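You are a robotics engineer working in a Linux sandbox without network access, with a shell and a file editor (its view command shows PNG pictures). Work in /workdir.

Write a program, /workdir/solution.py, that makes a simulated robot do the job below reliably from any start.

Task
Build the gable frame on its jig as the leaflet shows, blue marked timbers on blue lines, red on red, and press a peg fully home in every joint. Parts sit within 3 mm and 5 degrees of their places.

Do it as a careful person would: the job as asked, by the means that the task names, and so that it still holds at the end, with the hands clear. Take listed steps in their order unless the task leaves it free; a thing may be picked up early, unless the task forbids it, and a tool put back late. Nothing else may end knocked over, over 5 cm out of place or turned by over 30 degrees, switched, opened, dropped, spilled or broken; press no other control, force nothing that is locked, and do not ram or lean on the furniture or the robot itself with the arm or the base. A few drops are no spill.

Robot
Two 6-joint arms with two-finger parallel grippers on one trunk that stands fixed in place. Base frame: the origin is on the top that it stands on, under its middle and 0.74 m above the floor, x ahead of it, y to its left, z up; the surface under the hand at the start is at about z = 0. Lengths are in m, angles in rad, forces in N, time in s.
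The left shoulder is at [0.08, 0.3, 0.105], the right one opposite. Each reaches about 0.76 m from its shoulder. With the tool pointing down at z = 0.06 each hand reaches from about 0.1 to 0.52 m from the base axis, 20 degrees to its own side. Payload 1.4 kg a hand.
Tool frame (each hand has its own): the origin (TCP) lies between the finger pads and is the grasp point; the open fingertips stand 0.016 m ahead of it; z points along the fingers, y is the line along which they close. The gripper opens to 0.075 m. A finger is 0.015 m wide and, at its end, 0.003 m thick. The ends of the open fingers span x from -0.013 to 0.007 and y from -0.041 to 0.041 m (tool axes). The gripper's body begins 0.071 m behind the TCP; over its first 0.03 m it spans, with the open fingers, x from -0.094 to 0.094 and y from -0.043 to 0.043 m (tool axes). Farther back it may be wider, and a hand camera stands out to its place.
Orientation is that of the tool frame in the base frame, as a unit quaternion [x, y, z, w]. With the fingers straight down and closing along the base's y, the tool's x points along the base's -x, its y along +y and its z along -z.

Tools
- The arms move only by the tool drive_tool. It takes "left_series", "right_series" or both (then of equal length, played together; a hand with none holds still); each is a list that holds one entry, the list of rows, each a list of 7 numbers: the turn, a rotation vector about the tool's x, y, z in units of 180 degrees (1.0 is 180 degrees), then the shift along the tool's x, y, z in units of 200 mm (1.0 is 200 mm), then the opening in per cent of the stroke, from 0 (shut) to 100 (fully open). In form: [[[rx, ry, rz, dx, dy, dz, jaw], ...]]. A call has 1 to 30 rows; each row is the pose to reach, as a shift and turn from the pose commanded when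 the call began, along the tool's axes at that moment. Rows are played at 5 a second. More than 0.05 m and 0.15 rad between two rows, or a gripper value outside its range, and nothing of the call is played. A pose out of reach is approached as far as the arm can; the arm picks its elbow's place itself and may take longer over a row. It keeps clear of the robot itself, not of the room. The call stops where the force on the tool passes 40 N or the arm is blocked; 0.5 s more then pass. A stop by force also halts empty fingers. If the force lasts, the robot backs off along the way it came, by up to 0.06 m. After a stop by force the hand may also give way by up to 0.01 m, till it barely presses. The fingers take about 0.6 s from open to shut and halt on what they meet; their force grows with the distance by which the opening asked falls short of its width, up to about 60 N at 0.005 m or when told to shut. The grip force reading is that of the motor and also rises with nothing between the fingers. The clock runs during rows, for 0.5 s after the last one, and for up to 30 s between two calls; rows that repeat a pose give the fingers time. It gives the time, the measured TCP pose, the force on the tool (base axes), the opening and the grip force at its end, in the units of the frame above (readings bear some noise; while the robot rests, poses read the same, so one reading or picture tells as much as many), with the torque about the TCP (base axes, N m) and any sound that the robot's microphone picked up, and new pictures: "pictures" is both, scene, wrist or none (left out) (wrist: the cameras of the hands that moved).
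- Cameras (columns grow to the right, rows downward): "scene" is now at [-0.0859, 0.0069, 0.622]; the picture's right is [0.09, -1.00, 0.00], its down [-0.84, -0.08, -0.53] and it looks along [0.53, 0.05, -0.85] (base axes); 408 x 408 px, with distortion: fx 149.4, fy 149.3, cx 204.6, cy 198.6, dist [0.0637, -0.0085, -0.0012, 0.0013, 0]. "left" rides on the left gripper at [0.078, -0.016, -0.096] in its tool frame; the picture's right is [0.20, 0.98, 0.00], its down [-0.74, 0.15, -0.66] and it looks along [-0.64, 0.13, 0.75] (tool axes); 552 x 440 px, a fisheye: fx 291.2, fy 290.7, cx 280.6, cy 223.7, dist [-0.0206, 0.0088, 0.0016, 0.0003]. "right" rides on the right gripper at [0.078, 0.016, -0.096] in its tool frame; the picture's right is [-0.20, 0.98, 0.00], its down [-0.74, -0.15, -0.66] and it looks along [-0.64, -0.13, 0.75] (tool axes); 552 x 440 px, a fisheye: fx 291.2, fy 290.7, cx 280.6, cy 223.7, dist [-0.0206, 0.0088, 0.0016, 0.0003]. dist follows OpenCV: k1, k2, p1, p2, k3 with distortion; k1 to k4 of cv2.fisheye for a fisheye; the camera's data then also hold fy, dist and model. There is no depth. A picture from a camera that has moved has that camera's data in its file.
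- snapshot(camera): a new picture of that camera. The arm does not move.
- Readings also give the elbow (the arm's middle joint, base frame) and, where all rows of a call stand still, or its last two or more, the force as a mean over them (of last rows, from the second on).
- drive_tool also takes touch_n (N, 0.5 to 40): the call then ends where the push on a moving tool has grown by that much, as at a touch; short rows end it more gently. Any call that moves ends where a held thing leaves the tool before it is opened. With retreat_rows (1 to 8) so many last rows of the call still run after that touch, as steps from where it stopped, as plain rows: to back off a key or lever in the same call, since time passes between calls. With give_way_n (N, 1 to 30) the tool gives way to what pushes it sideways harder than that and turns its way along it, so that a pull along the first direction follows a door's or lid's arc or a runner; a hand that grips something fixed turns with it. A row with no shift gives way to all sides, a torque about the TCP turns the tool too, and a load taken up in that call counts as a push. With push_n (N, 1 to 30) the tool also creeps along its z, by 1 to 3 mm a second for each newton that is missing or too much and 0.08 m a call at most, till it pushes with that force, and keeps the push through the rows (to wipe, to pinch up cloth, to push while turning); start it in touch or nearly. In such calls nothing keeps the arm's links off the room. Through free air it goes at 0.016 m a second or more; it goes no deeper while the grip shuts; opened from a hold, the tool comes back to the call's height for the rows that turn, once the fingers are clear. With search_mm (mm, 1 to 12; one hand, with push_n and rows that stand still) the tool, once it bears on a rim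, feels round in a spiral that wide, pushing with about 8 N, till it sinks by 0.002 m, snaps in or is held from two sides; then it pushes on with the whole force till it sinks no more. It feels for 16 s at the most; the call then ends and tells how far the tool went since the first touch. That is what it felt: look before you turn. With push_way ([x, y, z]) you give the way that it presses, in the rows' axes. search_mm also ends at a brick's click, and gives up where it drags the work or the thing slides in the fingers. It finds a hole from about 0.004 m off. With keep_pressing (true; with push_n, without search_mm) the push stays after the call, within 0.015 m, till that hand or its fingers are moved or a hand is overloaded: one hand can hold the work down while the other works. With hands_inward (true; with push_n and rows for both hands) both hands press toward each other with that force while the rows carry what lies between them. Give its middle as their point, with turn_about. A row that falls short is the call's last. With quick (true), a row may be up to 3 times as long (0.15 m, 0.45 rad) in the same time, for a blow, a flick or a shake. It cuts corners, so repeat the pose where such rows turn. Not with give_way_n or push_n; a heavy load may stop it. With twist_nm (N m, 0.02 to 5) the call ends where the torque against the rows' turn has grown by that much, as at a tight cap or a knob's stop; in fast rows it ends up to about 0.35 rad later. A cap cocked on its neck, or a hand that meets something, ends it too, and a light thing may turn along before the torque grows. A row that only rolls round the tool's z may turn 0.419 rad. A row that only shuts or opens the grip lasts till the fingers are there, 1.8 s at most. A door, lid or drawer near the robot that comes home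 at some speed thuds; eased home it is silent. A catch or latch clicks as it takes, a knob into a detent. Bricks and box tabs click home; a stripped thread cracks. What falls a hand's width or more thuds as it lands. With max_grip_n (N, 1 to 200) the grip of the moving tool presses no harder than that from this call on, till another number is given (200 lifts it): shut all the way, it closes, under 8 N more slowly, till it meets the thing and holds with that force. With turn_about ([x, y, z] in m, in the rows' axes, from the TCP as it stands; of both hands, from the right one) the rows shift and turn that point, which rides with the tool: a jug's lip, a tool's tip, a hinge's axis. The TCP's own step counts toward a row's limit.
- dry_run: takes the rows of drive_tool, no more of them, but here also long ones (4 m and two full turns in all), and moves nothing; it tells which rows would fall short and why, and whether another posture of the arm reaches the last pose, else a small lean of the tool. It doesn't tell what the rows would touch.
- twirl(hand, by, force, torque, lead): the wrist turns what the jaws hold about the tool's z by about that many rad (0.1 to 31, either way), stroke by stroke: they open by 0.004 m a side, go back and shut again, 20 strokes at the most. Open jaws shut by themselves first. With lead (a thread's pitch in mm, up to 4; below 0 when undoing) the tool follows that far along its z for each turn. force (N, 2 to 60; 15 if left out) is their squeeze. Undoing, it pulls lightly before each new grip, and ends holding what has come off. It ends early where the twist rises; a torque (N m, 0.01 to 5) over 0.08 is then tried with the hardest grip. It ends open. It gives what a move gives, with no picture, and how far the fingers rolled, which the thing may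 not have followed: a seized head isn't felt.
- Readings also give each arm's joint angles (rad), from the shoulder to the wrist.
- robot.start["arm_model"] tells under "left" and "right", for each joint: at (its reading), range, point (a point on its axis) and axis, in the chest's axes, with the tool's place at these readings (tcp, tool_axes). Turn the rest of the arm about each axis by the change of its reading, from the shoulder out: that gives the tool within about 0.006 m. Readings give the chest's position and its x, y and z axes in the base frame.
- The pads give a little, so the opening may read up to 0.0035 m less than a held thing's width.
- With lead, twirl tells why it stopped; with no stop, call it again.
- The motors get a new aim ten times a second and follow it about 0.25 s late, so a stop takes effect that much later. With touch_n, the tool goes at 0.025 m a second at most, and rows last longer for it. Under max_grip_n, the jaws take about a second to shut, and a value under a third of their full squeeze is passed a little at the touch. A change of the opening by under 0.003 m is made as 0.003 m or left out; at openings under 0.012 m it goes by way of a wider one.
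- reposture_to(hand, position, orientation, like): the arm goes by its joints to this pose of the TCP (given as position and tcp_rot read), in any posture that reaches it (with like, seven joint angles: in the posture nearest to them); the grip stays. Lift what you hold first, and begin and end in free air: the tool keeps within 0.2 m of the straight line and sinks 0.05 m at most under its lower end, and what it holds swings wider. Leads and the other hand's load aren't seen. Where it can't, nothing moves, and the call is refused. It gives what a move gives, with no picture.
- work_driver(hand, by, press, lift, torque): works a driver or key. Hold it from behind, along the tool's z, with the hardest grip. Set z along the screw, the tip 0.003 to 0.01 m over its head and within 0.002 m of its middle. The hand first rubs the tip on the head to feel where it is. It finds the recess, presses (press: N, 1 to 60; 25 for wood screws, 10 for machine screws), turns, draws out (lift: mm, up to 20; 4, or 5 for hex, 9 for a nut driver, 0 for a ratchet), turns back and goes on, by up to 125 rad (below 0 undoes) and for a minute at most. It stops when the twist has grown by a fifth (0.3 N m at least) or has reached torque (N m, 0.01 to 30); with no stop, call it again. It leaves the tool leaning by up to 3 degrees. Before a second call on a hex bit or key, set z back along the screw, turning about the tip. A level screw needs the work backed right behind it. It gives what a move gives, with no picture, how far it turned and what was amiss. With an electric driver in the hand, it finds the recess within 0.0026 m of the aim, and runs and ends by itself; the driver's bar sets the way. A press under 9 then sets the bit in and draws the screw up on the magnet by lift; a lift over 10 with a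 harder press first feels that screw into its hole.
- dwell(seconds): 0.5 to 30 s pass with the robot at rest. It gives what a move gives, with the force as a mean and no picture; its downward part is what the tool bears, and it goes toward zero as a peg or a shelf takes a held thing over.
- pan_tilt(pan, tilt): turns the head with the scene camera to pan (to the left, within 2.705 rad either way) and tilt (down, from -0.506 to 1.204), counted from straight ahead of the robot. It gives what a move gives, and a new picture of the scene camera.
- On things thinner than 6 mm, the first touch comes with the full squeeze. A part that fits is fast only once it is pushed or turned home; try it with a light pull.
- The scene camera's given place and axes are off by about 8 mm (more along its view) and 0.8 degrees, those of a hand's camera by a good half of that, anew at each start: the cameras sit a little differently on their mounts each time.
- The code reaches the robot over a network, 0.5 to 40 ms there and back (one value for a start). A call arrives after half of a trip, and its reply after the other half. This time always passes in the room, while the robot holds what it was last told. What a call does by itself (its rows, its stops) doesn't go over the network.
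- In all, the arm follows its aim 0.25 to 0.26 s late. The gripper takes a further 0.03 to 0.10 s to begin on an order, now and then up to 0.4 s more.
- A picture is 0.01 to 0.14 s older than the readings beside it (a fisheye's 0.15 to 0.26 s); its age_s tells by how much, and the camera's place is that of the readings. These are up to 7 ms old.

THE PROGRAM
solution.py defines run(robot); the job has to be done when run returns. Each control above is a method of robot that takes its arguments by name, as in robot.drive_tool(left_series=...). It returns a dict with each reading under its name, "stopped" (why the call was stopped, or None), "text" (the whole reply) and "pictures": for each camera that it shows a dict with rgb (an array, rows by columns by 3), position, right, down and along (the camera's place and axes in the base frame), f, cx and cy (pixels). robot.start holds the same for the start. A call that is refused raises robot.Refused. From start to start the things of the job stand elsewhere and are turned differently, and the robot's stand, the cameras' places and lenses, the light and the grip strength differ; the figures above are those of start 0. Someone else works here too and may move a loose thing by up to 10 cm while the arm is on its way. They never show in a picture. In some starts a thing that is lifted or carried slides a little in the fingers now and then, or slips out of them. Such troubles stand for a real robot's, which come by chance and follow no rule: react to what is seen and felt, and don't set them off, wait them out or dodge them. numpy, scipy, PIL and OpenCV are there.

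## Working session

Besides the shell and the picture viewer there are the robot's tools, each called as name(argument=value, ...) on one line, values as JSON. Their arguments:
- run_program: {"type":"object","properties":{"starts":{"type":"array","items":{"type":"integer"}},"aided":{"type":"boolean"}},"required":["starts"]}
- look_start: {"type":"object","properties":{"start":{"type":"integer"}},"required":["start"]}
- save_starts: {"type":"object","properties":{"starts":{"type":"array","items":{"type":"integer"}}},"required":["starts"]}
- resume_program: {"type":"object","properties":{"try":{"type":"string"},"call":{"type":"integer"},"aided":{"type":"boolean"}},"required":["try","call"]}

Start 0 reads:
clock: 0.0
left_position: [0.3971, 0.2955, 0.1086]
left_tcp_rot: [0.0, 1.0, -0.004, -0.004]
left_contact_force: [0.5, -0.5, -0.5]
left_moment: [-0.03, -0.02, 0.01]
left_grip_width: 0.075
left_grip_force: 0.0
left_joint angles: [0.009, 0.433, 0.0, 1.363, 1.353, 1.564, 0.009]
left_elbow: [0.1908, 0.299, 0.3449]
right_position: [0.397, -0.2954, 0.1247]
right_tcp_rot: [0.002, 1.0, 0.004, -0.009]
right_contact_force: [0.4, 0.4, -0.2]
right_moment: [0.05, -0.01, 0.0]
right_grip_width: 0.075
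right_grip_force: 0.0
right_joint angles: [0.009, 0.445, 0.0, 1.283, 1.431, 1.564, 0.012]
right_elbow: [0.1939, -0.299, 0.3432]
chest position: [-0.0001, -0.0001, 0.105]
chest axes: [[1.0, 0.0, 0.0], [0.0, 1.0, 0.0], [0.0, 0.0, 1.0]]
head pan, tilt: [0.093, 1.014]
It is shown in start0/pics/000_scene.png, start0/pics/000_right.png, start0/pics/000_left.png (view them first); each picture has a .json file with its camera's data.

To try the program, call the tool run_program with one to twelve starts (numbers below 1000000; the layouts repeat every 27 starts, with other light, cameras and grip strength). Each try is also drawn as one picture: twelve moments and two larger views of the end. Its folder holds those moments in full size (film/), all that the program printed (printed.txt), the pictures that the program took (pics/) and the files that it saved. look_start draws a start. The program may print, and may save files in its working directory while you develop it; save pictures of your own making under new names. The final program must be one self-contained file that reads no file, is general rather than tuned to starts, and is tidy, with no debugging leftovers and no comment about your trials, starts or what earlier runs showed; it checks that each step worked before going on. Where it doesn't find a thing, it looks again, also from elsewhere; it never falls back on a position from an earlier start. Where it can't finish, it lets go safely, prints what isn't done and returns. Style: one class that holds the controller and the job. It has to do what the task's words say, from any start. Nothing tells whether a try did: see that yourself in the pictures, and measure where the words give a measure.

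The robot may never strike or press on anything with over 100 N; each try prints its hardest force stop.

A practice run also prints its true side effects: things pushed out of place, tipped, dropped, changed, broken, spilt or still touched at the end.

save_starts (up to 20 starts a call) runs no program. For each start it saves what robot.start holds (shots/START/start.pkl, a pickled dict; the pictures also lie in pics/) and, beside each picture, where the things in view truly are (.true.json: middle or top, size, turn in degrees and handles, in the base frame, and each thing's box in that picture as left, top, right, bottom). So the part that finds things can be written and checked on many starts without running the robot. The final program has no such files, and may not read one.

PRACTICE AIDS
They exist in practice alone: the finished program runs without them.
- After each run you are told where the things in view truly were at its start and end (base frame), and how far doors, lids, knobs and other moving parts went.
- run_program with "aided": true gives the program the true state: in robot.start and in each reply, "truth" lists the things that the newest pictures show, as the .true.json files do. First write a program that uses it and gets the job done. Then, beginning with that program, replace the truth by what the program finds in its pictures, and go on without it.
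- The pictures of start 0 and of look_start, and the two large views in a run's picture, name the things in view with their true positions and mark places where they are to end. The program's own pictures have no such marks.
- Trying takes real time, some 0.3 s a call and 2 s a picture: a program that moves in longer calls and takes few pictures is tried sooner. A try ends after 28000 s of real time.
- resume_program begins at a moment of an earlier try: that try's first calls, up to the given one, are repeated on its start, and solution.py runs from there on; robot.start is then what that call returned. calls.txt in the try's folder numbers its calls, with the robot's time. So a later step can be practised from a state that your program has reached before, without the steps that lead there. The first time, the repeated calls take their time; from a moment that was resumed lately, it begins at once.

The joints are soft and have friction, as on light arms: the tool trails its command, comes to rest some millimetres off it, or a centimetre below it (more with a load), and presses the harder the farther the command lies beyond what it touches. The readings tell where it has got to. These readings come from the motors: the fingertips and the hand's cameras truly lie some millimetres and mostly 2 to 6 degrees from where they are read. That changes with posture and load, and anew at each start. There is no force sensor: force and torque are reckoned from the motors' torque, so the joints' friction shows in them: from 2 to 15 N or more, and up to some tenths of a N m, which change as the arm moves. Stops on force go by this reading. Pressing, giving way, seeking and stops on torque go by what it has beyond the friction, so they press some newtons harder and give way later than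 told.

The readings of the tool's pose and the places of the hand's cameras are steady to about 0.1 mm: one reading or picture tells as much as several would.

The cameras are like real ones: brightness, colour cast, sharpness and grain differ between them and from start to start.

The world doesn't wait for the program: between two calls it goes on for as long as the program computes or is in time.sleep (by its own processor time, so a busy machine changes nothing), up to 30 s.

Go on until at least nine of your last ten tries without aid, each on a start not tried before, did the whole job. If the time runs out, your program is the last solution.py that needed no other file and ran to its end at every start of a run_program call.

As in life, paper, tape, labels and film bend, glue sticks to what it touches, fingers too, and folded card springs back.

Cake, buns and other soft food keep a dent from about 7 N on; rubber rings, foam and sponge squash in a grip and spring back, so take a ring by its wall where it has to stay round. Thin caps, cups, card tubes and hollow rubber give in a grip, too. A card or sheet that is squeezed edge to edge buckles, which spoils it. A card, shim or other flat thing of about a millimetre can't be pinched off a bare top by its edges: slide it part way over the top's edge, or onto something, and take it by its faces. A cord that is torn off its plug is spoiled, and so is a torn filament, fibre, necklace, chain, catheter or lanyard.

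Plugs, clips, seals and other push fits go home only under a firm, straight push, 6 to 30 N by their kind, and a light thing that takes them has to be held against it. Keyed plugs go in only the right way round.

```bash
cd /workdir; ls -laR . | head -50; cat start0/pics/*.json; nproc; free -g; python3 -c "import cv2, numpy, scipy; print(cv2.__version__, numpy.__version__, scipy.__version__)"
```

```text
.:
total 16
drwxr-xr-x  4 agent agent 4096 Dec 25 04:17 .
drwxr-xr-x 22 root  root  4096 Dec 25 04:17 ..
drwxr-xr-x  2 agent agent 4096 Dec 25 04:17 pics
drwxr-xr-x  3 agent agent 4096 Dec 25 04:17 start0

./pics:
total 8
drwxr-xr-x 2 agent agent 4096 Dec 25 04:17 .
drwxr-xr-x 4 agent agent 4096 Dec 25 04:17 ..

./start0:
total 12
drwxr-xr-x 3 agent agent 4096 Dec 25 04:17 .
drwxr-xr-x 4 agent agent 4096 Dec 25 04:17 ..
drwxr-xr-x 2 agent agent 4096 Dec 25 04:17 pics

./start0/pics:
total 904
drwxr-xr-x 2 agent agent   4096 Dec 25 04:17 .
drwxr-xr-x 3 agent agent   4096 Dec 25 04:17 ..
-rw-r--r-- 1 agent agent    273 Jan  1  1970 000_left.json
-rw-r--r-- 1 agent agent 364434 Jan  1  1970 000_left.png
-rw-r--r-- 1 agent agent    270 Jan  1  1970 000_right.json
-rw-r--r-- 1 agent agent 299898 Jan  1  1970 000_right.png
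-rw-r--r-- 1 agent agent    275 Jan  1  1970 000_scene.json
-rw-r--r-- 1 agent agent 234169 Jan  1  1970 000_scene.png
{"position": [0.3196, 0.2791, 0.2061], "right": [-0.2036, 0.979, -0.0053], "down": [0.7435, 0.1581, 0.6498], "along": [0.637, 0.1284, -0.7601], "f": 291.2, "cx": 280.6, "cy": 223.7, "fy": 290.7, "dist": [-0.0206, 0.0088, 0.0016, 0.0003], "model": "fisheye", "age_s": 0.217}{"position": [0.32, -0.2803, 0.2226], "right": [0.206, 0.9786, 0.003], "down": [0.7498, -0.1599, 0.6421], "along": [0.6288, -0.13, -0.7666], "f": 291.2, "cx": 280.6, "cy": 223.7, "fy": 290.7, "dist": [-0.0206, 0.0088, 0.0016, 0.0003], "model": "fisheye", "age_s": 0.199}{"position": [-0.0859, 0.0069, 0.622], "right": [0.092, -0.9958, 0.0], "down": [-0.845, -0.0781, -0.5291], "along": [0.5269, 0.0487, -0.8486], "f": 149.4, "cx": 204.6, "cy": 198.6, "fy": 149.3, "dist": [0.0637, -0.0085, -0.0012, 0.0013, 0], "model": "radial", "age_s": 0.033}2
               total        used        free      shared  buff/cache   available
Mem:               3           0           3           0           0           3
Swap:              0           0           0
4.12.0 2.3.5 1.16.1
```

View /workdir/start0/pics/000_scene.png

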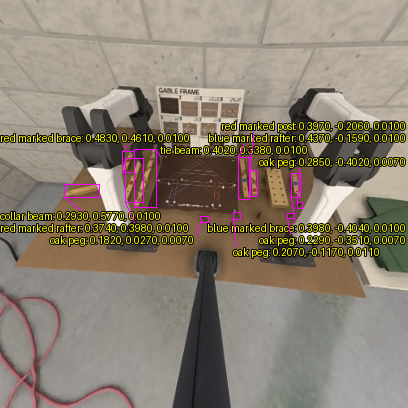

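View /workdir/start0/pics/000_right.png

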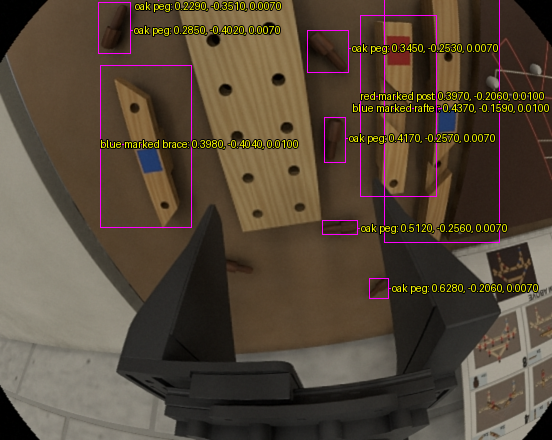

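View /workdir/start0/pics/000_left.png

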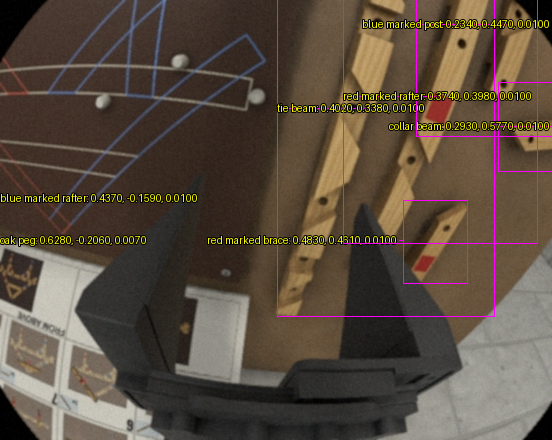

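save_starts(starts=[0,1,2,3,4,5,6,7,8,9,10,11,12,13,14,15,16,17,18,19])

```text
shots/0: start.pkl, pics/000_scene.true.json, pics/000_right.true.json, pics/000_left.true.json
shots/1: start.pkl, pics/000_scene.true.json, pics/000_right.true.json, pics/000_left.true.json
shots/2: start.pkl, pics/000_scene.true.json, pics/000_right.true.json, pics/000_left.true.json
shots/3: start.pkl, pics/000_scene.true.json, pics/000_right.true.json, pics/000_left.true.json
shots/4: start.pkl, pics/000_scene.true.json, pics/000_right.true.json, pics/000_left.true.json
shots/5: start.pkl, pics/000_scene.true.json, pics/000_right.true.json, pics/000_left.true.json
shots/6: start.pkl, pics/000_scene.true.json, pics/000_right.true.json, pics/000_left.true.json
shots/7: start.pkl, pics/000_scene.true.json, pics/000_right.true.json, pics/000_left.true.json
shots/8: start.pkl, pics/000_scene.true.json, pics/000_right.true.json, pics/000_left.true.json
shots/9: start.pkl, pics/000_scene.true.json, pics/000_right.true.json, pics/000_left.true.json
shots/10: start.pkl, pics/000_scene.true.json, pics/000_right.true.json, pics/000_left.true.json
shots/11: start.pkl, pics/000_scene.true.json, pics/000_right.true.json, pics/000_left.true.json
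shots/12: start.pkl, pics/000_scene.true.json, pics/000_right.true.json, pics/000_left.true.json
shots/13: start.pkl, pics/000_scene.true.json, pics/000_right.true.json, pics/000_left.true.json
shots/14: start.pkl, pics/000_scene.true.json, pics/000_right.true.json, pics/000_left.true.json
shots/15: start.pkl, pics/000_scene.true.json, pics/000_right.true.json, pics/000_left.true.json
shots/16: start.pkl, pics/000_scene.true.json, pics/000_right.true.json, pics/000_left.true.json
shots/17: start.pkl, pics/000_scene.true.json, pics/000_right.true.json, pics/000_left.true.json
shots/18: start.pkl, pics/000_scene.true.json, pics/000_right.true.json, pics/000_left.true.json
shots/19: start.pkl, pics/000_scene.true.json, pics/000_right.true.json, pics/000_left.true.json
```

look_start(start=1)

```text
clock: 0.0
left_position: [0.3977, 0.2953, 0.112]
left_tcp_rot: [0.0, 1.0, -0.004, -0.002]
left_contact_force: [-0.4, -0.2, -0.8]
left_moment: [-0.02, -0.01, 0.02]
left_grip_width: 0.0749
left_grip_force: 0.0
left_joint angles: [0.009, 0.431, 0.0, 1.353, 1.361, 1.562, 0.009]
left_elbow: [0.19, 0.299, 0.3451]
right_position: [0.398, -0.296, 0.1274]
right_tcp_rot: [0.001, 1.0, 0.004, -0.002]
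right_contact_force: [-0.2, -0.1, -0.8]
right_moment: [0.04, 0.01, 0.01]
right_grip_width: 0.0749
right_grip_force: 0.0
right_joint angles: [0.007, 0.436, 0.0, 1.283, 1.426, 1.564, 0.01]
right_elbow: [0.191, -0.2991, 0.344]
chest position: [-0.0, 0.0, 0.1049]
chest axes: [[1.0, 0.0, 0.0], [0.0, 1.0, 0.0], [0.0, 0.0, 1.0]]
head pan, tilt: [0.115, 0.997]
pictures: runs/002_start1/pics/000_scene.png, runs/002_start1/pics/000_right.png, runs/002_start1/pics/000_left.png
```

```bash
cd /workdir; ls -R shots/0 runs; cat shots/0/pics/000_scene.true.json | python3 -m json.tool | head -150; python3 -c "
import pickle
d=pickle.load(open('shots/0/start.pkl','rb'))
for k,v in d.items():
    if k!='pictures': print(k, ':', v)
    else:
        for c,p in v.items():
            print(c,{a:(b if a!='rgb' else b.shape) for a,b in p.items()})
"
```

```text
runs:
002_start1

runs/002_start1:
pics

runs/002_start1/pics:
000_left.json
000_left.png
000_right.json
000_right.png
000_scene.json
000_scene.png

shots/0:
pics
start.pkl

shots/0/pics:
000_left.json
000_left.png
000_left.true.json
000_right.json
000_right.png
000_right.true.json
000_scene.json
000_scene.png
000_scene.true.json
{
    "time_s": 0.0,
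    "things": [
        {
            "name": "tie beam",
            "centre": [
                0.402,
                0.338,
                0.01
            ],
            "size": [
                0.37,
                0.022,
                0.02
            ],
            "yaw": 1.0,
            "tilt": 0,
            "foot_top_z": [
                0.0,
                0.02
            ],
            "box": [
                134,
                149,
                156,
                207
            ]
        },
        {
            "name": "collar beam",
            "centre": [
                0.293,
                0.577,
                0.01
            ],
            "size": [
                0.209,
                0.022,
                0.02
            ],
            "yaw": -66.0,
            "tilt": 0,
            "foot_top_z": [
                0.0,
                0.02
            ],
            "box": [
                64,
                184,
                99,
                197
            ]
        },
        {
            "name": "blue marked post",
            "centre": [
                0.234,
                0.447,
                0.01
            ],
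            "size": [
                0.146,
                0.022,
                0.02
            ],
            "yaw": 0.0,
            "tilt": 0,
            "foot_top_z": [
                0.0,
                0.02
            ]
        },
        {
            "name": "blue marked brace",
            "centre": [
                0.398,
                -0.404,
                0.01
            ],
            "size": [
                0.145,
                0.022,
                0.02
            ],
            "yaw": -6.0,
            "tilt": 0,
            "foot_top_z": [
                0.0,
                0.02
            ],
            "box": [
                291,
                173,
                300,
                197
            ]
        },
        {
            "name": "blue marked rafter",
            "centre": [
                0.437,
                -0.159,
                0.01
            ],
            "size": [
                0.27,
                0.022,
                0.02
            ],
            "yaw": 2.0,
            "tilt": 0,
            "foot_top_z": [
                0.0,
                0.02
            ],
            "box": [
                238,
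                157,
                249,
                199
            ]
        },
        {
            "name": "red marked post",
            "centre": [
                0.397,
                -0.206,
                0.01
            ],
            "size": [
                0.146,
                0.022,
                0.02
            ],
            "yaw": -1.0,
            "tilt": 0,
            "foot_top_z": [
                0.0,
                0.02
            ],
            "box": [
                250,
                170,
                257,
                196
            ]
        },
        {
            "name": "red marked brace",
            "centre": [
stopped : None
text : clock: 0.0
left_position: [0.3971, 0.2955, 0.1086]
left_tcp_rot: [0.0, 1.0, -0.004, -0.004]
left_contact_force: [0.5, -0.5, -0.5]
left_moment: [-0.03, -0.02, 0.01]
left_grip_width: 0.075
left_grip_force: 0.0
left_joint angles: [0.009, 0.433, 0.0, 1.363, 1.353, 1.564, 0.009]
left_elbow: [0.1908, 0.299, 0.3449]
right_position: [0.397, -0.2954, 0.1247]
right_tcp_rot: [0.002, 1.0, 0.004, -0.009]
right_contact_force: [0.4, 0.4, -0.2]
right_moment: [0.05, -0.01, 0.0]
right_grip_width: 0.075
right_grip_force: 0.0
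right_joint angles: [0.009, 0.445, 0.0, 1.283, 1.431, 1.564, 0.012]
right_elbow: [0.1939, -0.299, 0.3432]
chest position: [-0.0001, -0.0001, 0.105]
chest axes: [[1.0, 0.0, 0.0], [0.0, 1.0, 0.0], [0.0, 0.0, 1.0]]
head pan, tilt: [0.093, 1.014]
clock : 0.0
left_position : [0.3971, 0.2955, 0.1086]
left_tcp_rot : [0.0, 1.0, -0.004, -0.004]
left_contact_force : [0.5, -0.5, -0.5]
left_moment : [-0.03, -0.02, 0.01]
left_grip_width : 0.075
left_grip_force : 0.0
left_joint angles : [0.009, 0.433, 0.0, 1.363, 1.353, 1.564, 0.009]
left_elbow : [0.1908, 0.299, 0.3449]
right_position : [0.397, -0.2954, 0.1247]
right_tcp_rot : [0.002, 1.0, 0.004, -0.009]
right_contact_force : [0.4, 0.4, -0.2]
right_moment : [0.05, -0.01, 0.0]
right_grip_width : 0.075
right_grip_force : 0.0
right_joint angles : [0.009, 0.445, 0.0, 1.283, 1.431, 1.564, 0.012]
right_elbow : [0.1939, -0.299, 0.3432]
chest position : [-0.0001, -0.0001, 0.105]
chest axes : [[1.0, 0.0, 0.0], [0.0, 1.0, 0.0], [0.0, 0.0, 1.0]]
head pan, tilt : [0.093, 1.014]
scene {'position': array([-0.0859,  0.0069,  0.622 ]), 'right': array([ 0.092 , -0.9958,  0.    ]), 'down': array([-0.845 , -0.0781, -0.5291]), 'along': array([ 0.5269,  0.0487, -0.8486]), 'f': 149.4, 'cx': 204.6, 'cy': 198.6, 'fy': 149.3, 'dist': array([ 0.0637, -0.0085, -0.0012,  0.0013,  0.    ]), 'model': 'radial', 'age_s': 0.033, 'rgb': (408, 408, 3)}
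right {'position': array([ 0.32  , -0.2803,  0.2226]), 'right': array([0.206 , 0.9786, 0.003 ]), 'down': array([ 0.7498, -0.1599,  0.6421]), 'along': array([ 0.6288, -0.13  , -0.7666]), 'f': 291.2, 'cx': 280.6, 'cy': 223.7, 'fy': 290.7, 'dist': array([-0.0206,  0.0088,  0.0016,  0.0003]), 'model': 'fisheye', 'age_s': 0.199, 'rgb': (440, 552, 3)}
left {'position': array([0.3196, 0.2791, 0.2061]), 'right': array([-0.2036,  0.979 , -0.0053]), 'down': array([0.7435, 0.1581, 0.6498]), 'along': array([ 0.637 ,  0.1284, -0.7601]), 'f': 291.2, 'cx': 280.6, 'cy': 223.7, 'fy': 290.7, 'dist': array([-0.0206,  0.0088,  0.0016,  0.0003]), 'model': 'fisheye', 'age_s': 0.217, 'rgb': (440, 552, 3)}
arm_model : {'left': {'at': [0.0089, 0.43232, 0.0, 1.3631, 1.35333, 1.56364, 0.00908], 'range': [[-2.58309, 3.01942], [-1.53589, 2.05949], [0.0, 0.0], [0.03491, 3.05433], [-1.53589, 1.53589], [0.03491, 3.10669], [-2.05949, 2.05949]], 'point': [[0.06, 0.3, -0.0409], [0.08, 0.2998, 0.0], [0.08, 0.2998, 0.0], [0.1906, 0.2988, 0.2398], [0.4428, 0.2966, 0.2437], [0.4818, 0.2962, 0.1694], [0.442, 0.2963, 0.1344]], 'axis': [[0.0, 0.0, -1.0], [0.0089, 1.0, 0.0], [0.0, 0.0, 0.0], [0.0089, 1.0, 0.0], [0.0089, 1.0, 0.0], [0.9999, -0.0089, -0.0071], [0.0072, 0.0072, 0.9999]], 'slides': [False, False, False, False, False, False, False], 'tcp': [0.3971, 0.2954, 0.0037], 'tool_axes': [[-1.0, -0.0002, 0.0072], [-0.0003, 1.0, -0.0072], [-0.0072, -0.0072, -0.9999]]}, 'right': {'at': [0.00838, 0.44523, 0.0, 1.28317, 1.43065, 1.56382, 0.01187], 'range': [[-2.58309, 3.01942], [-1.53589, 2.05949], [0.0, 0.0], [0.03491, 3.05433], [-1.53589, 1.53589], [0.03491, 3.10669], [-2.05949, 2.05949]], 'point': [[0.06, -0.3, -0.0409], [0.08, -0.2998, 0.0], [0.08, -0.2998, 0.0], [0.1937, -0.2988, 0.2383], [0.4451, -0.2967, 0.2591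], [0.4833, -0.2964, 0.1844], [0.4432, -0.2965, 0.1498]], 'axis': [[0.0, 0.0, 1.0], [-0.0084, 1.0, 0.0], [0.0, 0.0, 0.0], [-0.0084, 1.0, 0.0], [-0.0084, 1.0, 0.0], [-0.9998, -0.0084, 0.0173], [-0.0174, 0.0068, -0.9998]], 'slides': [False, False, False, False, False, False, False], 'tcp': [0.3969, -0.2955, 0.0196], 'tool_axes': [[-0.9998, 0.0034, 0.0174], [0.0035, 1.0, 0.0067], [-0.0174, 0.0068, -0.9998]]}}
```

```bash
cd /workdir; python3 -c "
import json
for s in range(0,4):
    print('start',s)
    seen={}
    for c in ['scene','left','right']:
        d=json.load(open(f'shots/{s}/pics/000_{c}.true.json'))
        if s==0 and c=='scene': print([k for k in d])
        for t in d['things']:
            seen[(t['name'],tuple(t['centre']))]=t
        for k in d:
            if k not in('things','time_s'): print(k,d[k])
    for t in seen.values(): print('  ',{k:v for k,v in t.items() if k!='box'})
"
```

```text
start 0
['time_s', 'things']
   {'name': 'tie beam', 'centre': [0.402, 0.338, 0.01], 'size': [0.37, 0.022, 0.02], 'yaw': 1.0, 'tilt': 0, 'foot_top_z': [0.0, 0.02]}
   {'name': 'collar beam', 'centre': [0.293, 0.577, 0.01], 'size': [0.209, 0.022, 0.02], 'yaw': -66.0, 'tilt': 0, 'foot_top_z': [0.0, 0.02]}
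   {'name': 'blue marked post', 'centre': [0.234, 0.447, 0.01], 'size': [0.146, 0.022, 0.02], 'yaw': 0.0, 'tilt': 0, 'foot_top_z': [0.0, 0.02]}
   {'name': 'blue marked brace', 'centre': [0.398, -0.404, 0.01], 'size': [0.145, 0.022, 0.02], 'yaw': -6.0, 'tilt': 0, 'foot_top_z': [0.0, 0.02]}
   {'name': 'blue marked rafter', 'centre': [0.437, -0.159, 0.01], 'size': [0.27, 0.022, 0.02], 'yaw': 2.0, 'tilt': 0, 'foot_top_z': [0.0, 0.02]}
   {'name': 'red marked post', 'centre': [0.397, -0.206, 0.01], 'size': [0.146, 0.022, 0.02], 'yaw': -1.0, 'tilt': 0, 'foot_top_z': [0.0, 0.02]}
   {'name': 'red marked brace', 'centre': [0.483, 0.461, 0.01], 'size': [0.145, 0.022, 0.02], 'yaw': 1.0, 'tilt': 0, 'foot_top_z': [0.0, 0.02]}
   {'name': 'red marked rafter', 'centre': [0.374, 0.398, 0.01], 'size': [0.27, 0.022, 0.02], 'yaw': 1.0, 'tilt': 0, 'foot_top_z': [0.0, 0.02]}
   {'name': 'oak peg', 'centre': [0.229, -0.351, 0.007], 'size': [0.013, 0.013, 0.035], 'yaw': 133.0, 'tilt': 90, 'foot_top_z': [0.0, 0.013]}
   {'name': 'oak peg', 'centre': [0.182, 0.027, 0.007], 'size': [0.013, 0.013, 0.035], 'yaw': 62.0, 'tilt': 90, 'foot_top_z': [0.0, 0.013]}
   {'name': 'oak peg', 'centre': [0.345, -0.253, 0.007], 'size': [0.013, 0.013, 0.035], 'yaw': 35.0, 'tilt': 90, 'foot_top_z': [0.0, 0.013]}
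   {'name': 'oak peg', 'centre': [0.417, -0.257, 0.007], 'size': [0.013, 0.013, 0.035], 'yaw': -13.0, 'tilt': 90, 'foot_top_z': [0.0, 0.013]}
   {'name': 'oak peg', 'centre': [0.207, -0.117, 0.011], 'size': [0.013, 0.013, 0.035], 'yaw': 170.0, 'tilt': 110, 'foot_top_z': [-0.003, 0.026]}
   {'name': 'oak peg', 'centre': [0.628, -0.206, 0.007], 'size': [0.013, 0.013, 0.035], 'yaw': -38.0, 'tilt': 90, 'foot_top_z': [0.0, 0.013]}
   {'name': 'oak peg', 'centre': [0.285, -0.402, 0.007], 'size': [0.013, 0.013, 0.035], 'yaw': 139.0, 'tilt': 90, 'foot_top_z': [0.0, 0.013]}
   {'name': 'oak peg', 'centre': [0.512, -0.256, 0.007], 'size': [0.013, 0.013, 0.035], 'yaw': -92.0, 'tilt': 90, 'foot_top_z': [0.0, 0.013]}
start 1
   {'name': 'tie beam', 'centre': [0.353, 0.339, 0.01], 'size': [0.37, 0.022, 0.02], 'yaw': -2.0, 'tilt': 0, 'foot_top_z': [0.0, 0.02]}
   {'name': 'collar beam', 'centre': [0.46, 0.571, 0.01], 'size': [0.209, 0.022, 0.02], 'yaw': 15.0, 'tilt': 0, 'foot_top_z': [0.0, 0.02]}
   {'name': 'blue marked post', 'centre': [0.238, 0.472, 0.01], 'size': [0.146, 0.022, 0.02], 'yaw': 13.0, 'tilt': 0, 'foot_top_z': [0.0, 0.02]}
   {'name': 'blue marked brace', 'centre': [0.257, -0.221, 0.01], 'size': [0.145, 0.022, 0.02], 'yaw': -1.0, 'tilt': 0, 'foot_top_z': [0.0, 0.02]}
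   {'name': 'blue marked rafter', 'centre': [0.348, -0.173, 0.01], 'size': [0.27, 0.022, 0.02], 'yaw': -1.0, 'tilt': 0, 'foot_top_z': [0.0, 0.02]}
   {'name': 'red marked post', 'centre': [0.448, -0.218, 0.01], 'size': [0.146, 0.022, 0.02], 'yaw': 4.0, 'tilt': 0, 'foot_top_z': [0.0, 0.02]}
   {'name': 'red marked brace', 'centre': [0.452, 0.461, 0.01], 'size': [0.145, 0.022, 0.02], 'yaw': 18.0, 'tilt': 0, 'foot_top_z': [0.0, 0.02]}
   {'name': 'red marked rafter', 'centre': [0.375, 0.385, 0.01], 'size': [0.27, 0.022, 0.02], 'yaw': 0.0, 'tilt': 0, 'foot_top_z': [0.0, 0.02]}
   {'name': 'oak peg', 'centre': [0.665, -0.311, 0.007], 'size': [0.013, 0.013, 0.035], 'yaw': -69.0, 'tilt': 90, 'foot_top_z': [0.0, 0.013]}
   {'name': 'oak peg', 'centre': [0.12, -0.199, 0.007], 'size': [0.013, 0.013, 0.035], 'yaw': -81.0, 'tilt': 90, 'foot_top_z': [0.0, 0.013]}
   {'name': 'oak peg', 'centre': [0.61, -0.184, 0.007], 'size': [0.013, 0.013, 0.035], 'yaw': 90.0, 'tilt': 90, 'foot_top_z': [0.0, 0.013]}
   {'name': 'oak peg', 'centre': [0.391, -0.267, 0.007], 'size': [0.013, 0.013, 0.035], 'yaw': -9.0, 'tilt': 90, 'foot_top_z': [0.0, 0.013]}
   {'name': 'oak peg', 'centre': [0.43, -0.371, 0.007], 'size': [0.013, 0.013, 0.035], 'yaw': 64.0, 'tilt': 90, 'foot_top_z': [0.0, 0.013]}
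   {'name': 'oak peg', 'centre': [0.341, -0.262, 0.007], 'size': [0.013, 0.013, 0.035], 'yaw': 3.0, 'tilt': 90, 'foot_top_z': [0.0, 0.013]}
   {'name': 'oak peg', 'centre': [0.652, -0.189, 0.007], 'size': [0.013, 0.013, 0.035], 'yaw': 106.0, 'tilt': 90, 'foot_top_z': [0.0, 0.013]}
   {'name': 'oak peg', 'centre': [0.155, -0.26, 0.007], 'size': [0.013, 0.013, 0.035], 'yaw': 176.0, 'tilt': 90, 'foot_top_z': [0.0, 0.013]}
start 2
   {'name': 'tie beam', 'centre': [0.358, 0.317, 0.01], 'size': [0.37, 0.022, 0.02], 'yaw': 1.0, 'tilt': 0, 'foot_top_z': [0.0, 0.02]}
   {'name': 'collar beam', 'centre': [0.255, 0.578, 0.01], 'size': [0.209, 0.022, 0.02], 'yaw': 79.0, 'tilt': 0, 'foot_top_z': [0.0, 0.02]}
   {'name': 'blue marked post', 'centre': [0.123, 0.514, 0.01], 'size': [0.146, 0.022, 0.02], 'yaw': 12.0, 'tilt': 0, 'foot_top_z': [0.0, 0.02]}
   {'name': 'blue marked brace', 'centre': [0.235, -0.211, 0.01], 'size': [0.145, 0.022, 0.02], 'yaw': 0.0, 'tilt': 0, 'foot_top_z': [0.0, 0.02]}
   {'name': 'blue marked rafter', 'centre': [0.275, -0.17, 0.01], 'size': [0.27, 0.022, 0.02], 'yaw': 0.0, 'tilt': 0, 'foot_top_z': [0.0, 0.02]}
   {'name': 'red marked post', 'centre': [0.406, -0.214, 0.01], 'size': [0.146, 0.022, 0.02], 'yaw': -4.0, 'tilt': 0, 'foot_top_z': [0.0, 0.02]}
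   {'name': 'red marked brace', 'centre': [0.476, 0.465, 0.01], 'size': [0.145, 0.022, 0.02], 'yaw': 18.0, 'tilt': 0, 'foot_top_z': [0.0, 0.02]}
   {'name': 'red marked rafter', 'centre': [0.239, 0.4, 0.01], 'size': [0.27, 0.022, 0.02], 'yaw': -14.0, 'tilt': 0, 'foot_top_z': [0.0, 0.02]}
   {'name': 'oak peg', 'centre': [0.456, -0.154, 0.007], 'size': [0.013, 0.013, 0.035], 'yaw': 91.0, 'tilt': 90, 'foot_top_z': [0.0, 0.013]}
   {'name': 'oak peg', 'centre': [-0.004, -0.198, 0.007], 'size': [0.013, 0.013, 0.035], 'yaw': -41.0, 'tilt': 90, 'foot_top_z': [0.0, 0.013]}
   {'name': 'oak peg', 'centre': [0.502, -0.373, 0.007], 'size': [0.013, 0.013, 0.035], 'yaw': -125.0, 'tilt': 90, 'foot_top_z': [0.0, 0.013]}
   {'name': 'oak peg', 'centre': [0.085, -0.066, 0.007], 'size': [0.013, 0.013, 0.035], 'yaw': 155.0, 'tilt': 90, 'foot_top_z': [0.0, 0.013]}
   {'name': 'oak peg', 'centre': [0.425, -0.373, 0.007], 'size': [0.013, 0.013, 0.035], 'yaw': 2.0, 'tilt': 90, 'foot_top_z': [0.0, 0.013]}
   {'name': 'oak peg', 'centre': [0.504, -0.267, 0.007], 'size': [0.013, 0.013, 0.035], 'yaw': -10.0, 'tilt': 90, 'foot_top_z': [0.0, 0.013]}
   {'name': 'oak peg', 'centre': [0.355, -0.392, 0.007], 'size': [0.013, 0.013, 0.035], 'yaw': 163.0, 'tilt': 90, 'foot_top_z': [0.0, 0.013]}
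   {'name': 'oak peg', 'centre': [0.233, -0.402, 0.007], 'size': [0.013, 0.013, 0.035], 'yaw': -68.0, 'tilt': 90, 'foot_top_z': [0.0, 0.013]}
start 3
   {'name': 'tie beam', 'centre': [0.345, 0.332, 0.01], 'size': [0.37, 0.022, 0.02], 'yaw': -4.0, 'tilt': 0, 'foot_top_z': [0.0, 0.02]}
   {'name': 'collar beam', 'centre': [0.248, 0.523, 0.01], 'size': [0.209, 0.022, 0.02], 'yaw': 18.0, 'tilt': 0, 'foot_top_z': [0.0, 0.02]}
   {'name': 'blue marked post', 'centre': [0.257, 0.433, 0.01], 'size': [0.146, 0.022, 0.02], 'yaw': -2.0, 'tilt': 0, 'foot_top_z': [0.0, 0.02]}
   {'name': 'blue marked brace', 'centre': [0.201, -0.225, 0.01], 'size': [0.145, 0.022, 0.02], 'yaw': -4.0, 'tilt': 0, 'foot_top_z': [0.0, 0.02]}
   {'name': 'blue marked rafter', 'centre': [0.337, -0.17, 0.01], 'size': [0.27, 0.022, 0.02], 'yaw': -5.0, 'tilt': 0, 'foot_top_z': [0.0, 0.02]}
   {'name': 'red marked post', 'centre': [0.415, -0.225, 0.01], 'size': [0.146, 0.022, 0.02], 'yaw': 0.0, 'tilt': 0, 'foot_top_z': [0.0, 0.02]}
   {'name': 'red marked brace', 'centre': [0.581, 0.41, 0.01], 'size': [0.145, 0.022, 0.02], 'yaw': 0.0, 'tilt': 0, 'foot_top_z': [0.0, 0.02]}
   {'name': 'red marked rafter', 'centre': [0.313, 0.386, 0.01], 'size': [0.27, 0.022, 0.02], 'yaw': 2.0, 'tilt': 0, 'foot_top_z': [0.0, 0.02]}
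   {'name': 'oak peg', 'centre': [0.336, -0.397, 0.007], 'size': [0.013, 0.013, 0.035], 'yaw': 64.0, 'tilt': 90, 'foot_top_z': [0.0, 0.013]}
   {'name': 'oak peg', 'centre': [0.522, -0.224, 0.007], 'size': [0.013, 0.013, 0.035], 'yaw': -114.0, 'tilt': 90, 'foot_top_z': [0.0, 0.013]}
   {'name': 'oak peg', 'centre': [0.456, -0.409, 0.007], 'size': [0.013, 0.013, 0.035], 'yaw': -143.0, 'tilt': 90, 'foot_top_z': [0.0, 0.013]}
   {'name': 'oak peg', 'centre': [0.544, -0.174, 0.007], 'size': [0.013, 0.013, 0.035], 'yaw': -171.0, 'tilt': 90, 'foot_top_z': [0.0, 0.013]}
   {'name': 'oak peg', 'centre': [0.405, -0.256, 0.006], 'size': [0.013, 0.013, 0.035], 'yaw': 30.0, 'tilt': 90, 'foot_top_z': [-0.002, 0.015]}
   {'name': 'oak peg', 'centre': [0.533, -0.053, 0.006], 'size': [0.013, 0.013, 0.035], 'yaw': -20.0, 'tilt': 90, 'foot_top_z': [-0.002, 0.015]}
   {'name': 'oak peg', 'centre': [0.237, -0.426, 0.007], 'size': [0.013, 0.013, 0.035], 'yaw': -132.0, 'tilt': 90, 'foot_top_z': [0.0, 0.013]}
   {'name': 'oak peg', 'centre': [0.449, -0.287, 0.007], 'size': [0.013, 0.013, 0.035], 'yaw': 134.0, 'tilt': 90, 'foot_top_z': [0.0, 0.013]}
```

```bash
cd /workdir; mkdir -p tmp; python3 -c "
from PIL import Image
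ims=[Image.open(f'shots/{s}/pics/000_scene.png').crop((40,70,370,290)).resize((660,440),Image.LANCZOS) for s in range(6)]
W=Image.new('RGB',(660*2,440*3))
for i,m in enumerate(ims): W.paste(m,((i%2)*660,(i//2)*440))
W.save('tmp/a.png')
"
```

```text
(no output)
```

View /workdir/tmp/a.png

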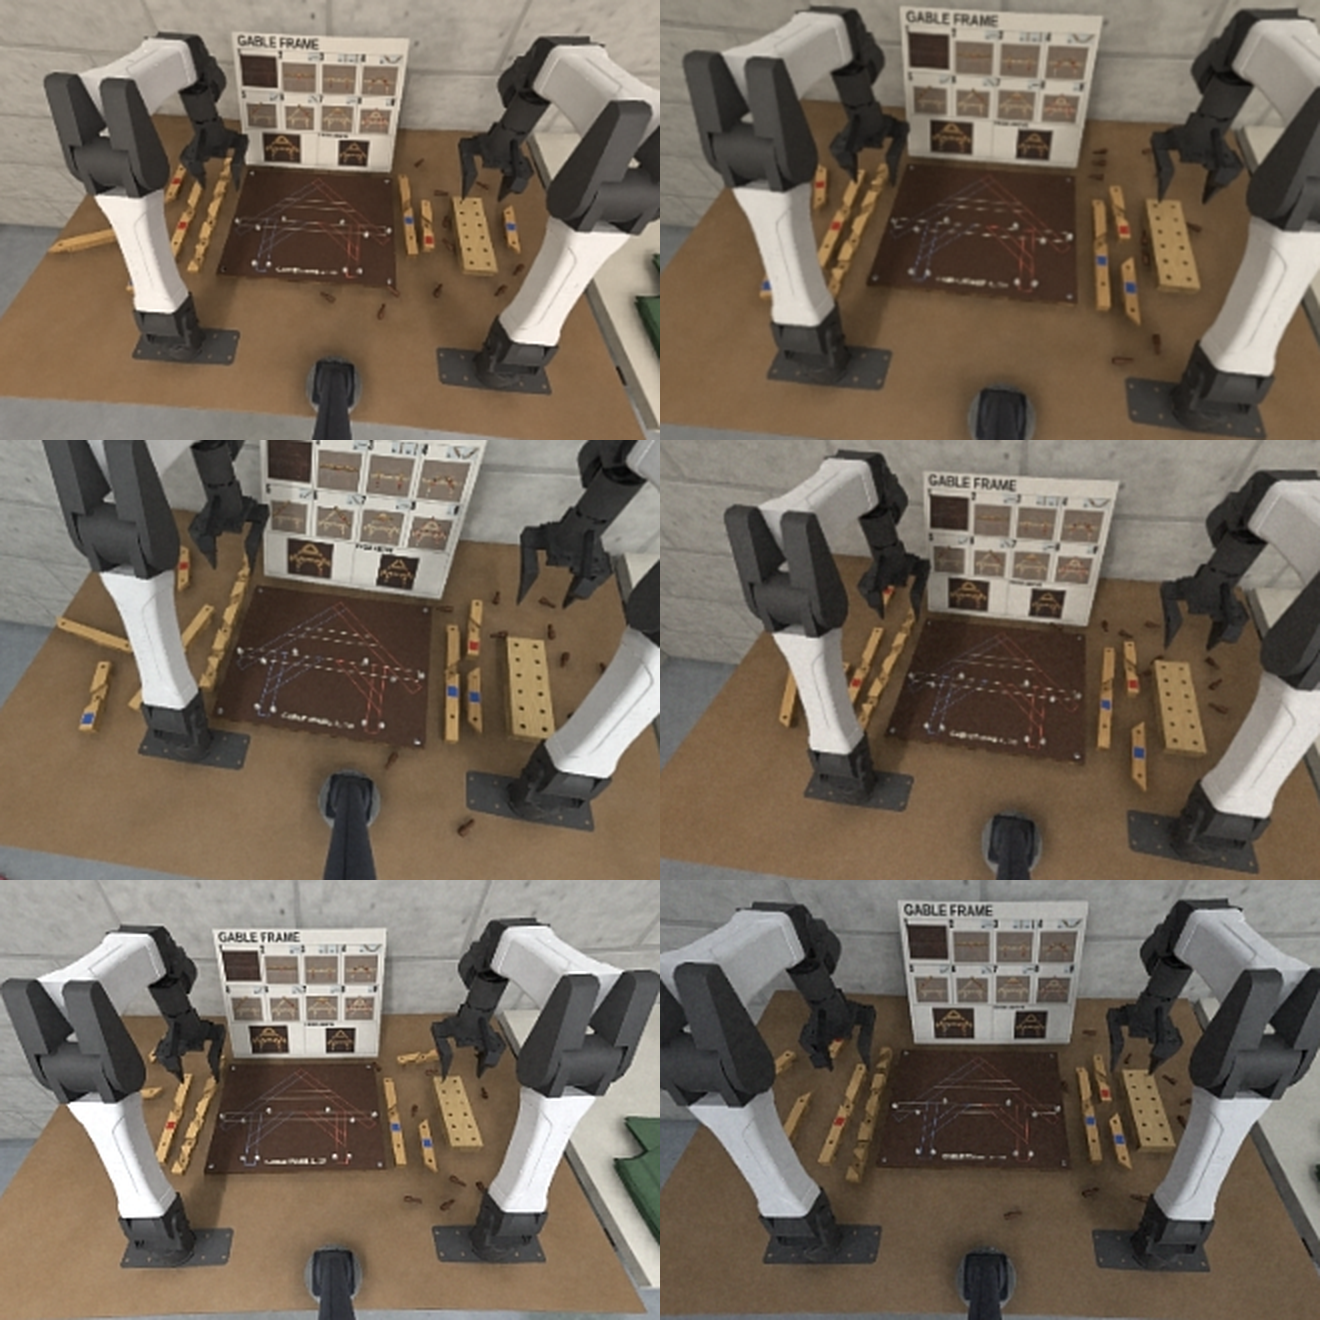

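```bash
cd /workdir; mkdir -p dev; cat > dev/base0.py <<'EOF'
import numpy as np, pickle, os, json
from scipy.spatial.transform import Rotation as Rot
DOWN = np.diag([-1., 1., -1.])
def rz(a): return Rot.from_rotvec([0,0,a]).as_matrix()
def ry(a): return Rot.from_rotvec([0,a,0]).as_matrix()
def rx(a): return Rot.from_rotvec([a,0,0]).as_matrix()
class B:
    def __init__(s, robot):
        s.r=robot; s.last=robot.start; s.cmd={}; s.jaw={'left':100,'right':100}; s.log=[]
        for h in ('left','right'): s.cmd[h]=s.meas(h)
    def meas(s,h):
        return np.array(s.last[h+'_position']), Rot.from_quat(s.last[h+'_tcp_rot']).as_matrix()
    def note(s,res,tag=''):
        s.last=res; s.log.append((tag,res,{h:(v[0].copy(),v[1].copy()) for h,v in s.cmd.items()})); return res
    def repo(s,h,p,R,**k):
        res=s.r.reposture_to(hand=h,position=list(map(float,p)),orientation=list(map(float,Rot.from_matrix(R).as_quat())),**k)
        s.cmd[h]=(np.array(p,float),R); return s.note(res,'repo')
    def go(s,h,p=None,R=None,jaw=None,step=0.04,hold=0,tag='go',**k):
        p0,R0=s.cmd[h]
        p=p0 if p is None else np.array(p,float); R=R0 if R is None else R
        if jaw is not None: s.jaw[h]=jaw
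        d=R0.T@(p-p0); w=Rot.from_matrix(R0.T@R).as_rotvec()
        n=int(max(1,np.ceil(np.linalg.norm(d)/step),np.ceil(np.linalg.norm(w)/0.14)))
        rows=[list(map(float,np.r_[w*i/n/np.pi,d*i/n/0.2,s.jaw[h]])) for i in range(1,n+1)]
        rows+=[rows[-1]]*hold
        res=s.r.drive_tool(**{h+'_series':[rows]},**k)
        s.cmd[h]=(p,R); return s.note(res,tag)
    def snap(s,c,tag='snap'):
        return s.note(s.r.snapshot(camera=c),tag)
    def show(s,h,tag=''):
        p,R=s.meas(h); pc,Rc=s.cmd[h]
        print(tag,h,'t',s.last['clock'],'p',p.round(4),'err mm',((p-pc)*1000).round(1),'deg',np.degrees(Rot.from_matrix(R@Rc.T).as_rotvec()).round(1),'F',s.last[h+'_contact_force'],'w',s.last[h+'_grip_width'],'q',s.last[h+'_joint angles'],s.last['stopped'])
    def save(s): pickle.dump(s.log,open('log.pkl','wb'))
EOF
cat > dev/e1.py <<'EOF'
def run(robot):
    b=B(robot)
    print(os.getcwd(), os.listdir('.'), os.path.exists('/workdir/dev'))
    print([m for m in dir(robot) if not m.startswith('_')])
    try:
        r=b.go('left',[0.35,0.3,0.2]); b.show('left'); print(r['text'])
        for i,(p,yaw,pit) in enumerate([([0.43,0.17,0.25],-0.2,0.9),([0.43,0.08,0.25],-0.2,0.9),([0.44,0.16,0.16],-0.2,0.9),([0.44,0.06,0.16],-0.2,0.9),([0.46,0.1,0.08],-0.2,0.9)]):
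            R=rz(yaw)@ry(-pit)@DOWN
            b.go('left',p,R,hold=1); b.show('left'); b.snap('left')
        for p,yaw,pit in [([0.33,0.08,0.16],-0.2,0),([0.3,0.08,0.15],-0.2,-0.4),([0.25,0.36,0.13],0,-0.3),([0.4,0.36,0.13],0,-0.3)]:
            R=rz(yaw)@ry(-pit)@DOWN
            b.go('left',p,R,hold=1); b.show('left'); r=b.snap('left')
        print(r['text'])
        r=robot.pan_tilt(pan=0.1,tilt=0.9); print(r['text'])
    finally: b.save()
EOF
cat dev/base0.py dev/e1.py > solution.py
```

```text
(no output)
```

run_program(starts=[0], aided=true)

```text
start 0: the program ran to its end; ended at 17 s after 20 calls; force stops 0; side effects: none; picture: runs/003_start0/film.png
truly, at the start (base frame, m): tie beam middle [0.402, 0.338, 0.01], turned 1.0 degrees; collar beam middle [0.293, 0.577, 0.01], turned -66.0 degrees; blue marked post middle [0.234, 0.447, 0.01], turned 0.0 degrees; blue marked brace middle [0.398, -0.404, 0.01], turned -6.0 degrees; blue marked rafter middle [0.437, -0.159, 0.01], turned 2.0 degrees; red marked post middle [0.397, -0.206, 0.01], turned -1.0 degrees; red marked brace middle [0.483, 0.461, 0.01], turned 1.0 degrees; red marked rafter middle [0.374, 0.398, 0.01], turned 1.0 degrees; oak peg middle [0.229, -0.351, 0.007], turned 133.0 degrees; oak peg middle [0.182, 0.027, 0.007], turned 62.0 degrees; oak peg middle [0.345, -0.253, 0.007], turned 35.0 degrees; oak peg middle [0.417, -0.257, 0.007], turned -13.0 degrees; oak peg middle [0.207, -0.117, 0.011], turned 170.0 degrees; oak peg middle [0.628, -0.206, 0.007], turned -38.0 degrees; oak peg middle [0.285, -0.402, 0.007], turned 139.0 degrees; oak peg middle [0.512, -0.256, 0.007], turned -92.0 degrees
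truly, at the end (base frame, m): tie beam middle [0.402, 0.338, 0.01], turned 1.0 degrees; collar beam middle [0.293, 0.577, 0.01], turned -66.0 degrees; blue marked post middle [0.234, 0.447, 0.01], turned 0.0 degrees; blue marked brace middle [0.398, -0.404, 0.01], turned -6.0 degrees; blue marked rafter middle [0.437, -0.159, 0.01], turned 2.0 degrees; red marked post middle [0.397, -0.206, 0.01], turned -1.0 degrees; red marked brace middle [0.483, 0.461, 0.01], turned 1.0 degrees; red marked rafter middle [0.374, 0.398, 0.01], turned 1.0 degrees; oak peg middle [0.229, -0.351, 0.007], turned 133.0 degrees; oak peg middle [0.182, 0.027, 0.007], turned 62.0 degrees; oak peg middle [0.345, -0.253, 0.007], turned 35.0 degrees; oak peg middle [0.417, -0.257, 0.007], turned -13.0 degrees; oak peg middle [0.207, -0.117, 0.011], turned 170.0 degrees; oak peg middle [0.628, -0.206, 0.007], turned -38.0 degrees; oak peg middle [0.285, -0.402, 0.007], turned 139.0 degrees; oak peg middle [0.512, -0.256, 0.007], turned -92.0 degrees
.299, 0.3432]
left joints allow a turn about the tool's z of: [2.094, -2.094]
chest position: [-0.0001, -0.0001, 0.105]
chest axes: [[1.0, 0.0, 0.0], [0.0, 1.0, 0.0], [0.0, 0.0, 1.0]]
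head pan, tilt: [0.093, 1.014]
 left t 3.1 p [0.4495 0.1695 0.2121] err mm [ 19.5  -0.5 -37.9] deg [0.1 0.6 0.1] F [3.4, -1.3, 2.6] w 0.075 q [0.365, -0.066, 0.0, 1.761, 0.564, 1.7, 0.106] None
 left t 4.5 p [0.447  0.0802 0.2153] err mm [ 17.    0.2 -34.7] deg [-0.1 -0.4 -0.4] F [-3.7, 2.9, -3.2] w 0.075 q [0.607, 0.079, 0.0, 1.604, 0.592, 1.885, 0.255] None
 left t 6.0 p [0.4609 0.1581 0.1257] err mm [ 20.9  -1.9 -34.3] deg [0.3 0.2 0.3] F [4.1, -2.5, 0.5] w 0.075 q [0.387, 0.007, 0.0, 2.037, 0.211, 1.723, 0.117] None
 left t 7.4 p [0.4566 0.059  0.1253] err mm [ 16.6  -1.  -34.7] deg [-0.2 -0.5 -0.4] F [-3.5, 4.1, -1.7] w 0.075 q [0.641, 0.171, 0.0, 1.859, 0.25, 1.908, 0.278] None
 left t 8.8 p [0.4806 0.0953 0.0508] err mm [ 20.6  -4.7 -29.2] deg [-0.3 -1.   0.3] F [0.6, 0.0, 1.1] w 0.075 q [0.525, 0.271, 0.0, 2.061, -0.082, 1.829, 0.206] None
 left t 10.9 p [0.3475 0.0807 0.125 ] err mm [ 17.5   0.7 -35. ] deg [ 0.1 -0.6 -0. ] F [-5.0, 4.8, -2.3] w 0.075 q [0.607, 0.511, 0.0, 1.178, 1.443, 1.578, 0.407] None
 left t 11.9 p [0.3516 0.0724 0.1187] err mm [ 51.6  -7.6 -31.3] deg [ -5.2 -20.7   0.2] F [-0.6, 0.8, -0.8] w 0.075 q [0.604, 0.576, 0.0, 1.11, 1.475, 1.545, 0.403] None
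 left t 14.2 p [0.298  0.3566 0.0686] err mm [ 48.   -3.4 -61.4] deg [ -2.9 -16.7  -0. ] F [5.3, 0.3, 1.3] w 0.075 q [-0.223, 0.101, 0.0, 1.946, 1.112, 1.524, -0.232] None
 left t 15.8 p [0.445  0.3597 0.1132] err mm [ 45.   -0.3 -16.8] deg [ -2.6 -19.1  -0.2] F [-7.8, -0.4, -3.3] w 0.075 q [-0.155, 0.639, 0.0, 1.023, 1.454, 1.522, -0.166] None
taken
clock: 16.9
left_position: [0.4451, 0.3597, 0.1133]
left_tcp_rot: [0.005, 1.0, -0.022, 0.017]
left_contact_force: [-6.2, 0.2, -2.5]
left_moment: [0.09, -0.18, 0.01]
left_grip_width: 0.075
left_grip_force: 0.0
left_joint angles: [-0.155, 0.639, 0.0, 1.021, 1.454, 1.522, -0.166]
left_elbow: [0.2351, 0.3271, 0.3169]
right_position: [0.397, -0.2952, 0.1247]
right_tcp_rot: [0.002, 1.0, 0.004, -0.009]
right_contact_force: [-0.4, -0.5, -0.1]
right_moment: [-0.02, -0.03, 0.01]
right_grip_width: 0.075
right_grip_force: 0.1
right_joint angles: [0.009, 0.445, 0.0, 1.283, 1.431, 1.564, 0.012]
right_elbow: [0.1939, -0.299, 0.3432]
chest position: [-0.0001, -0.0001, 0.105]
chest axes: [[1.0, 0.0, 0.0], [0.0, 1.0, 0.0], [0.0, 0.0, 1.0]]
head pan, tilt: [0.099, 0.902]
```

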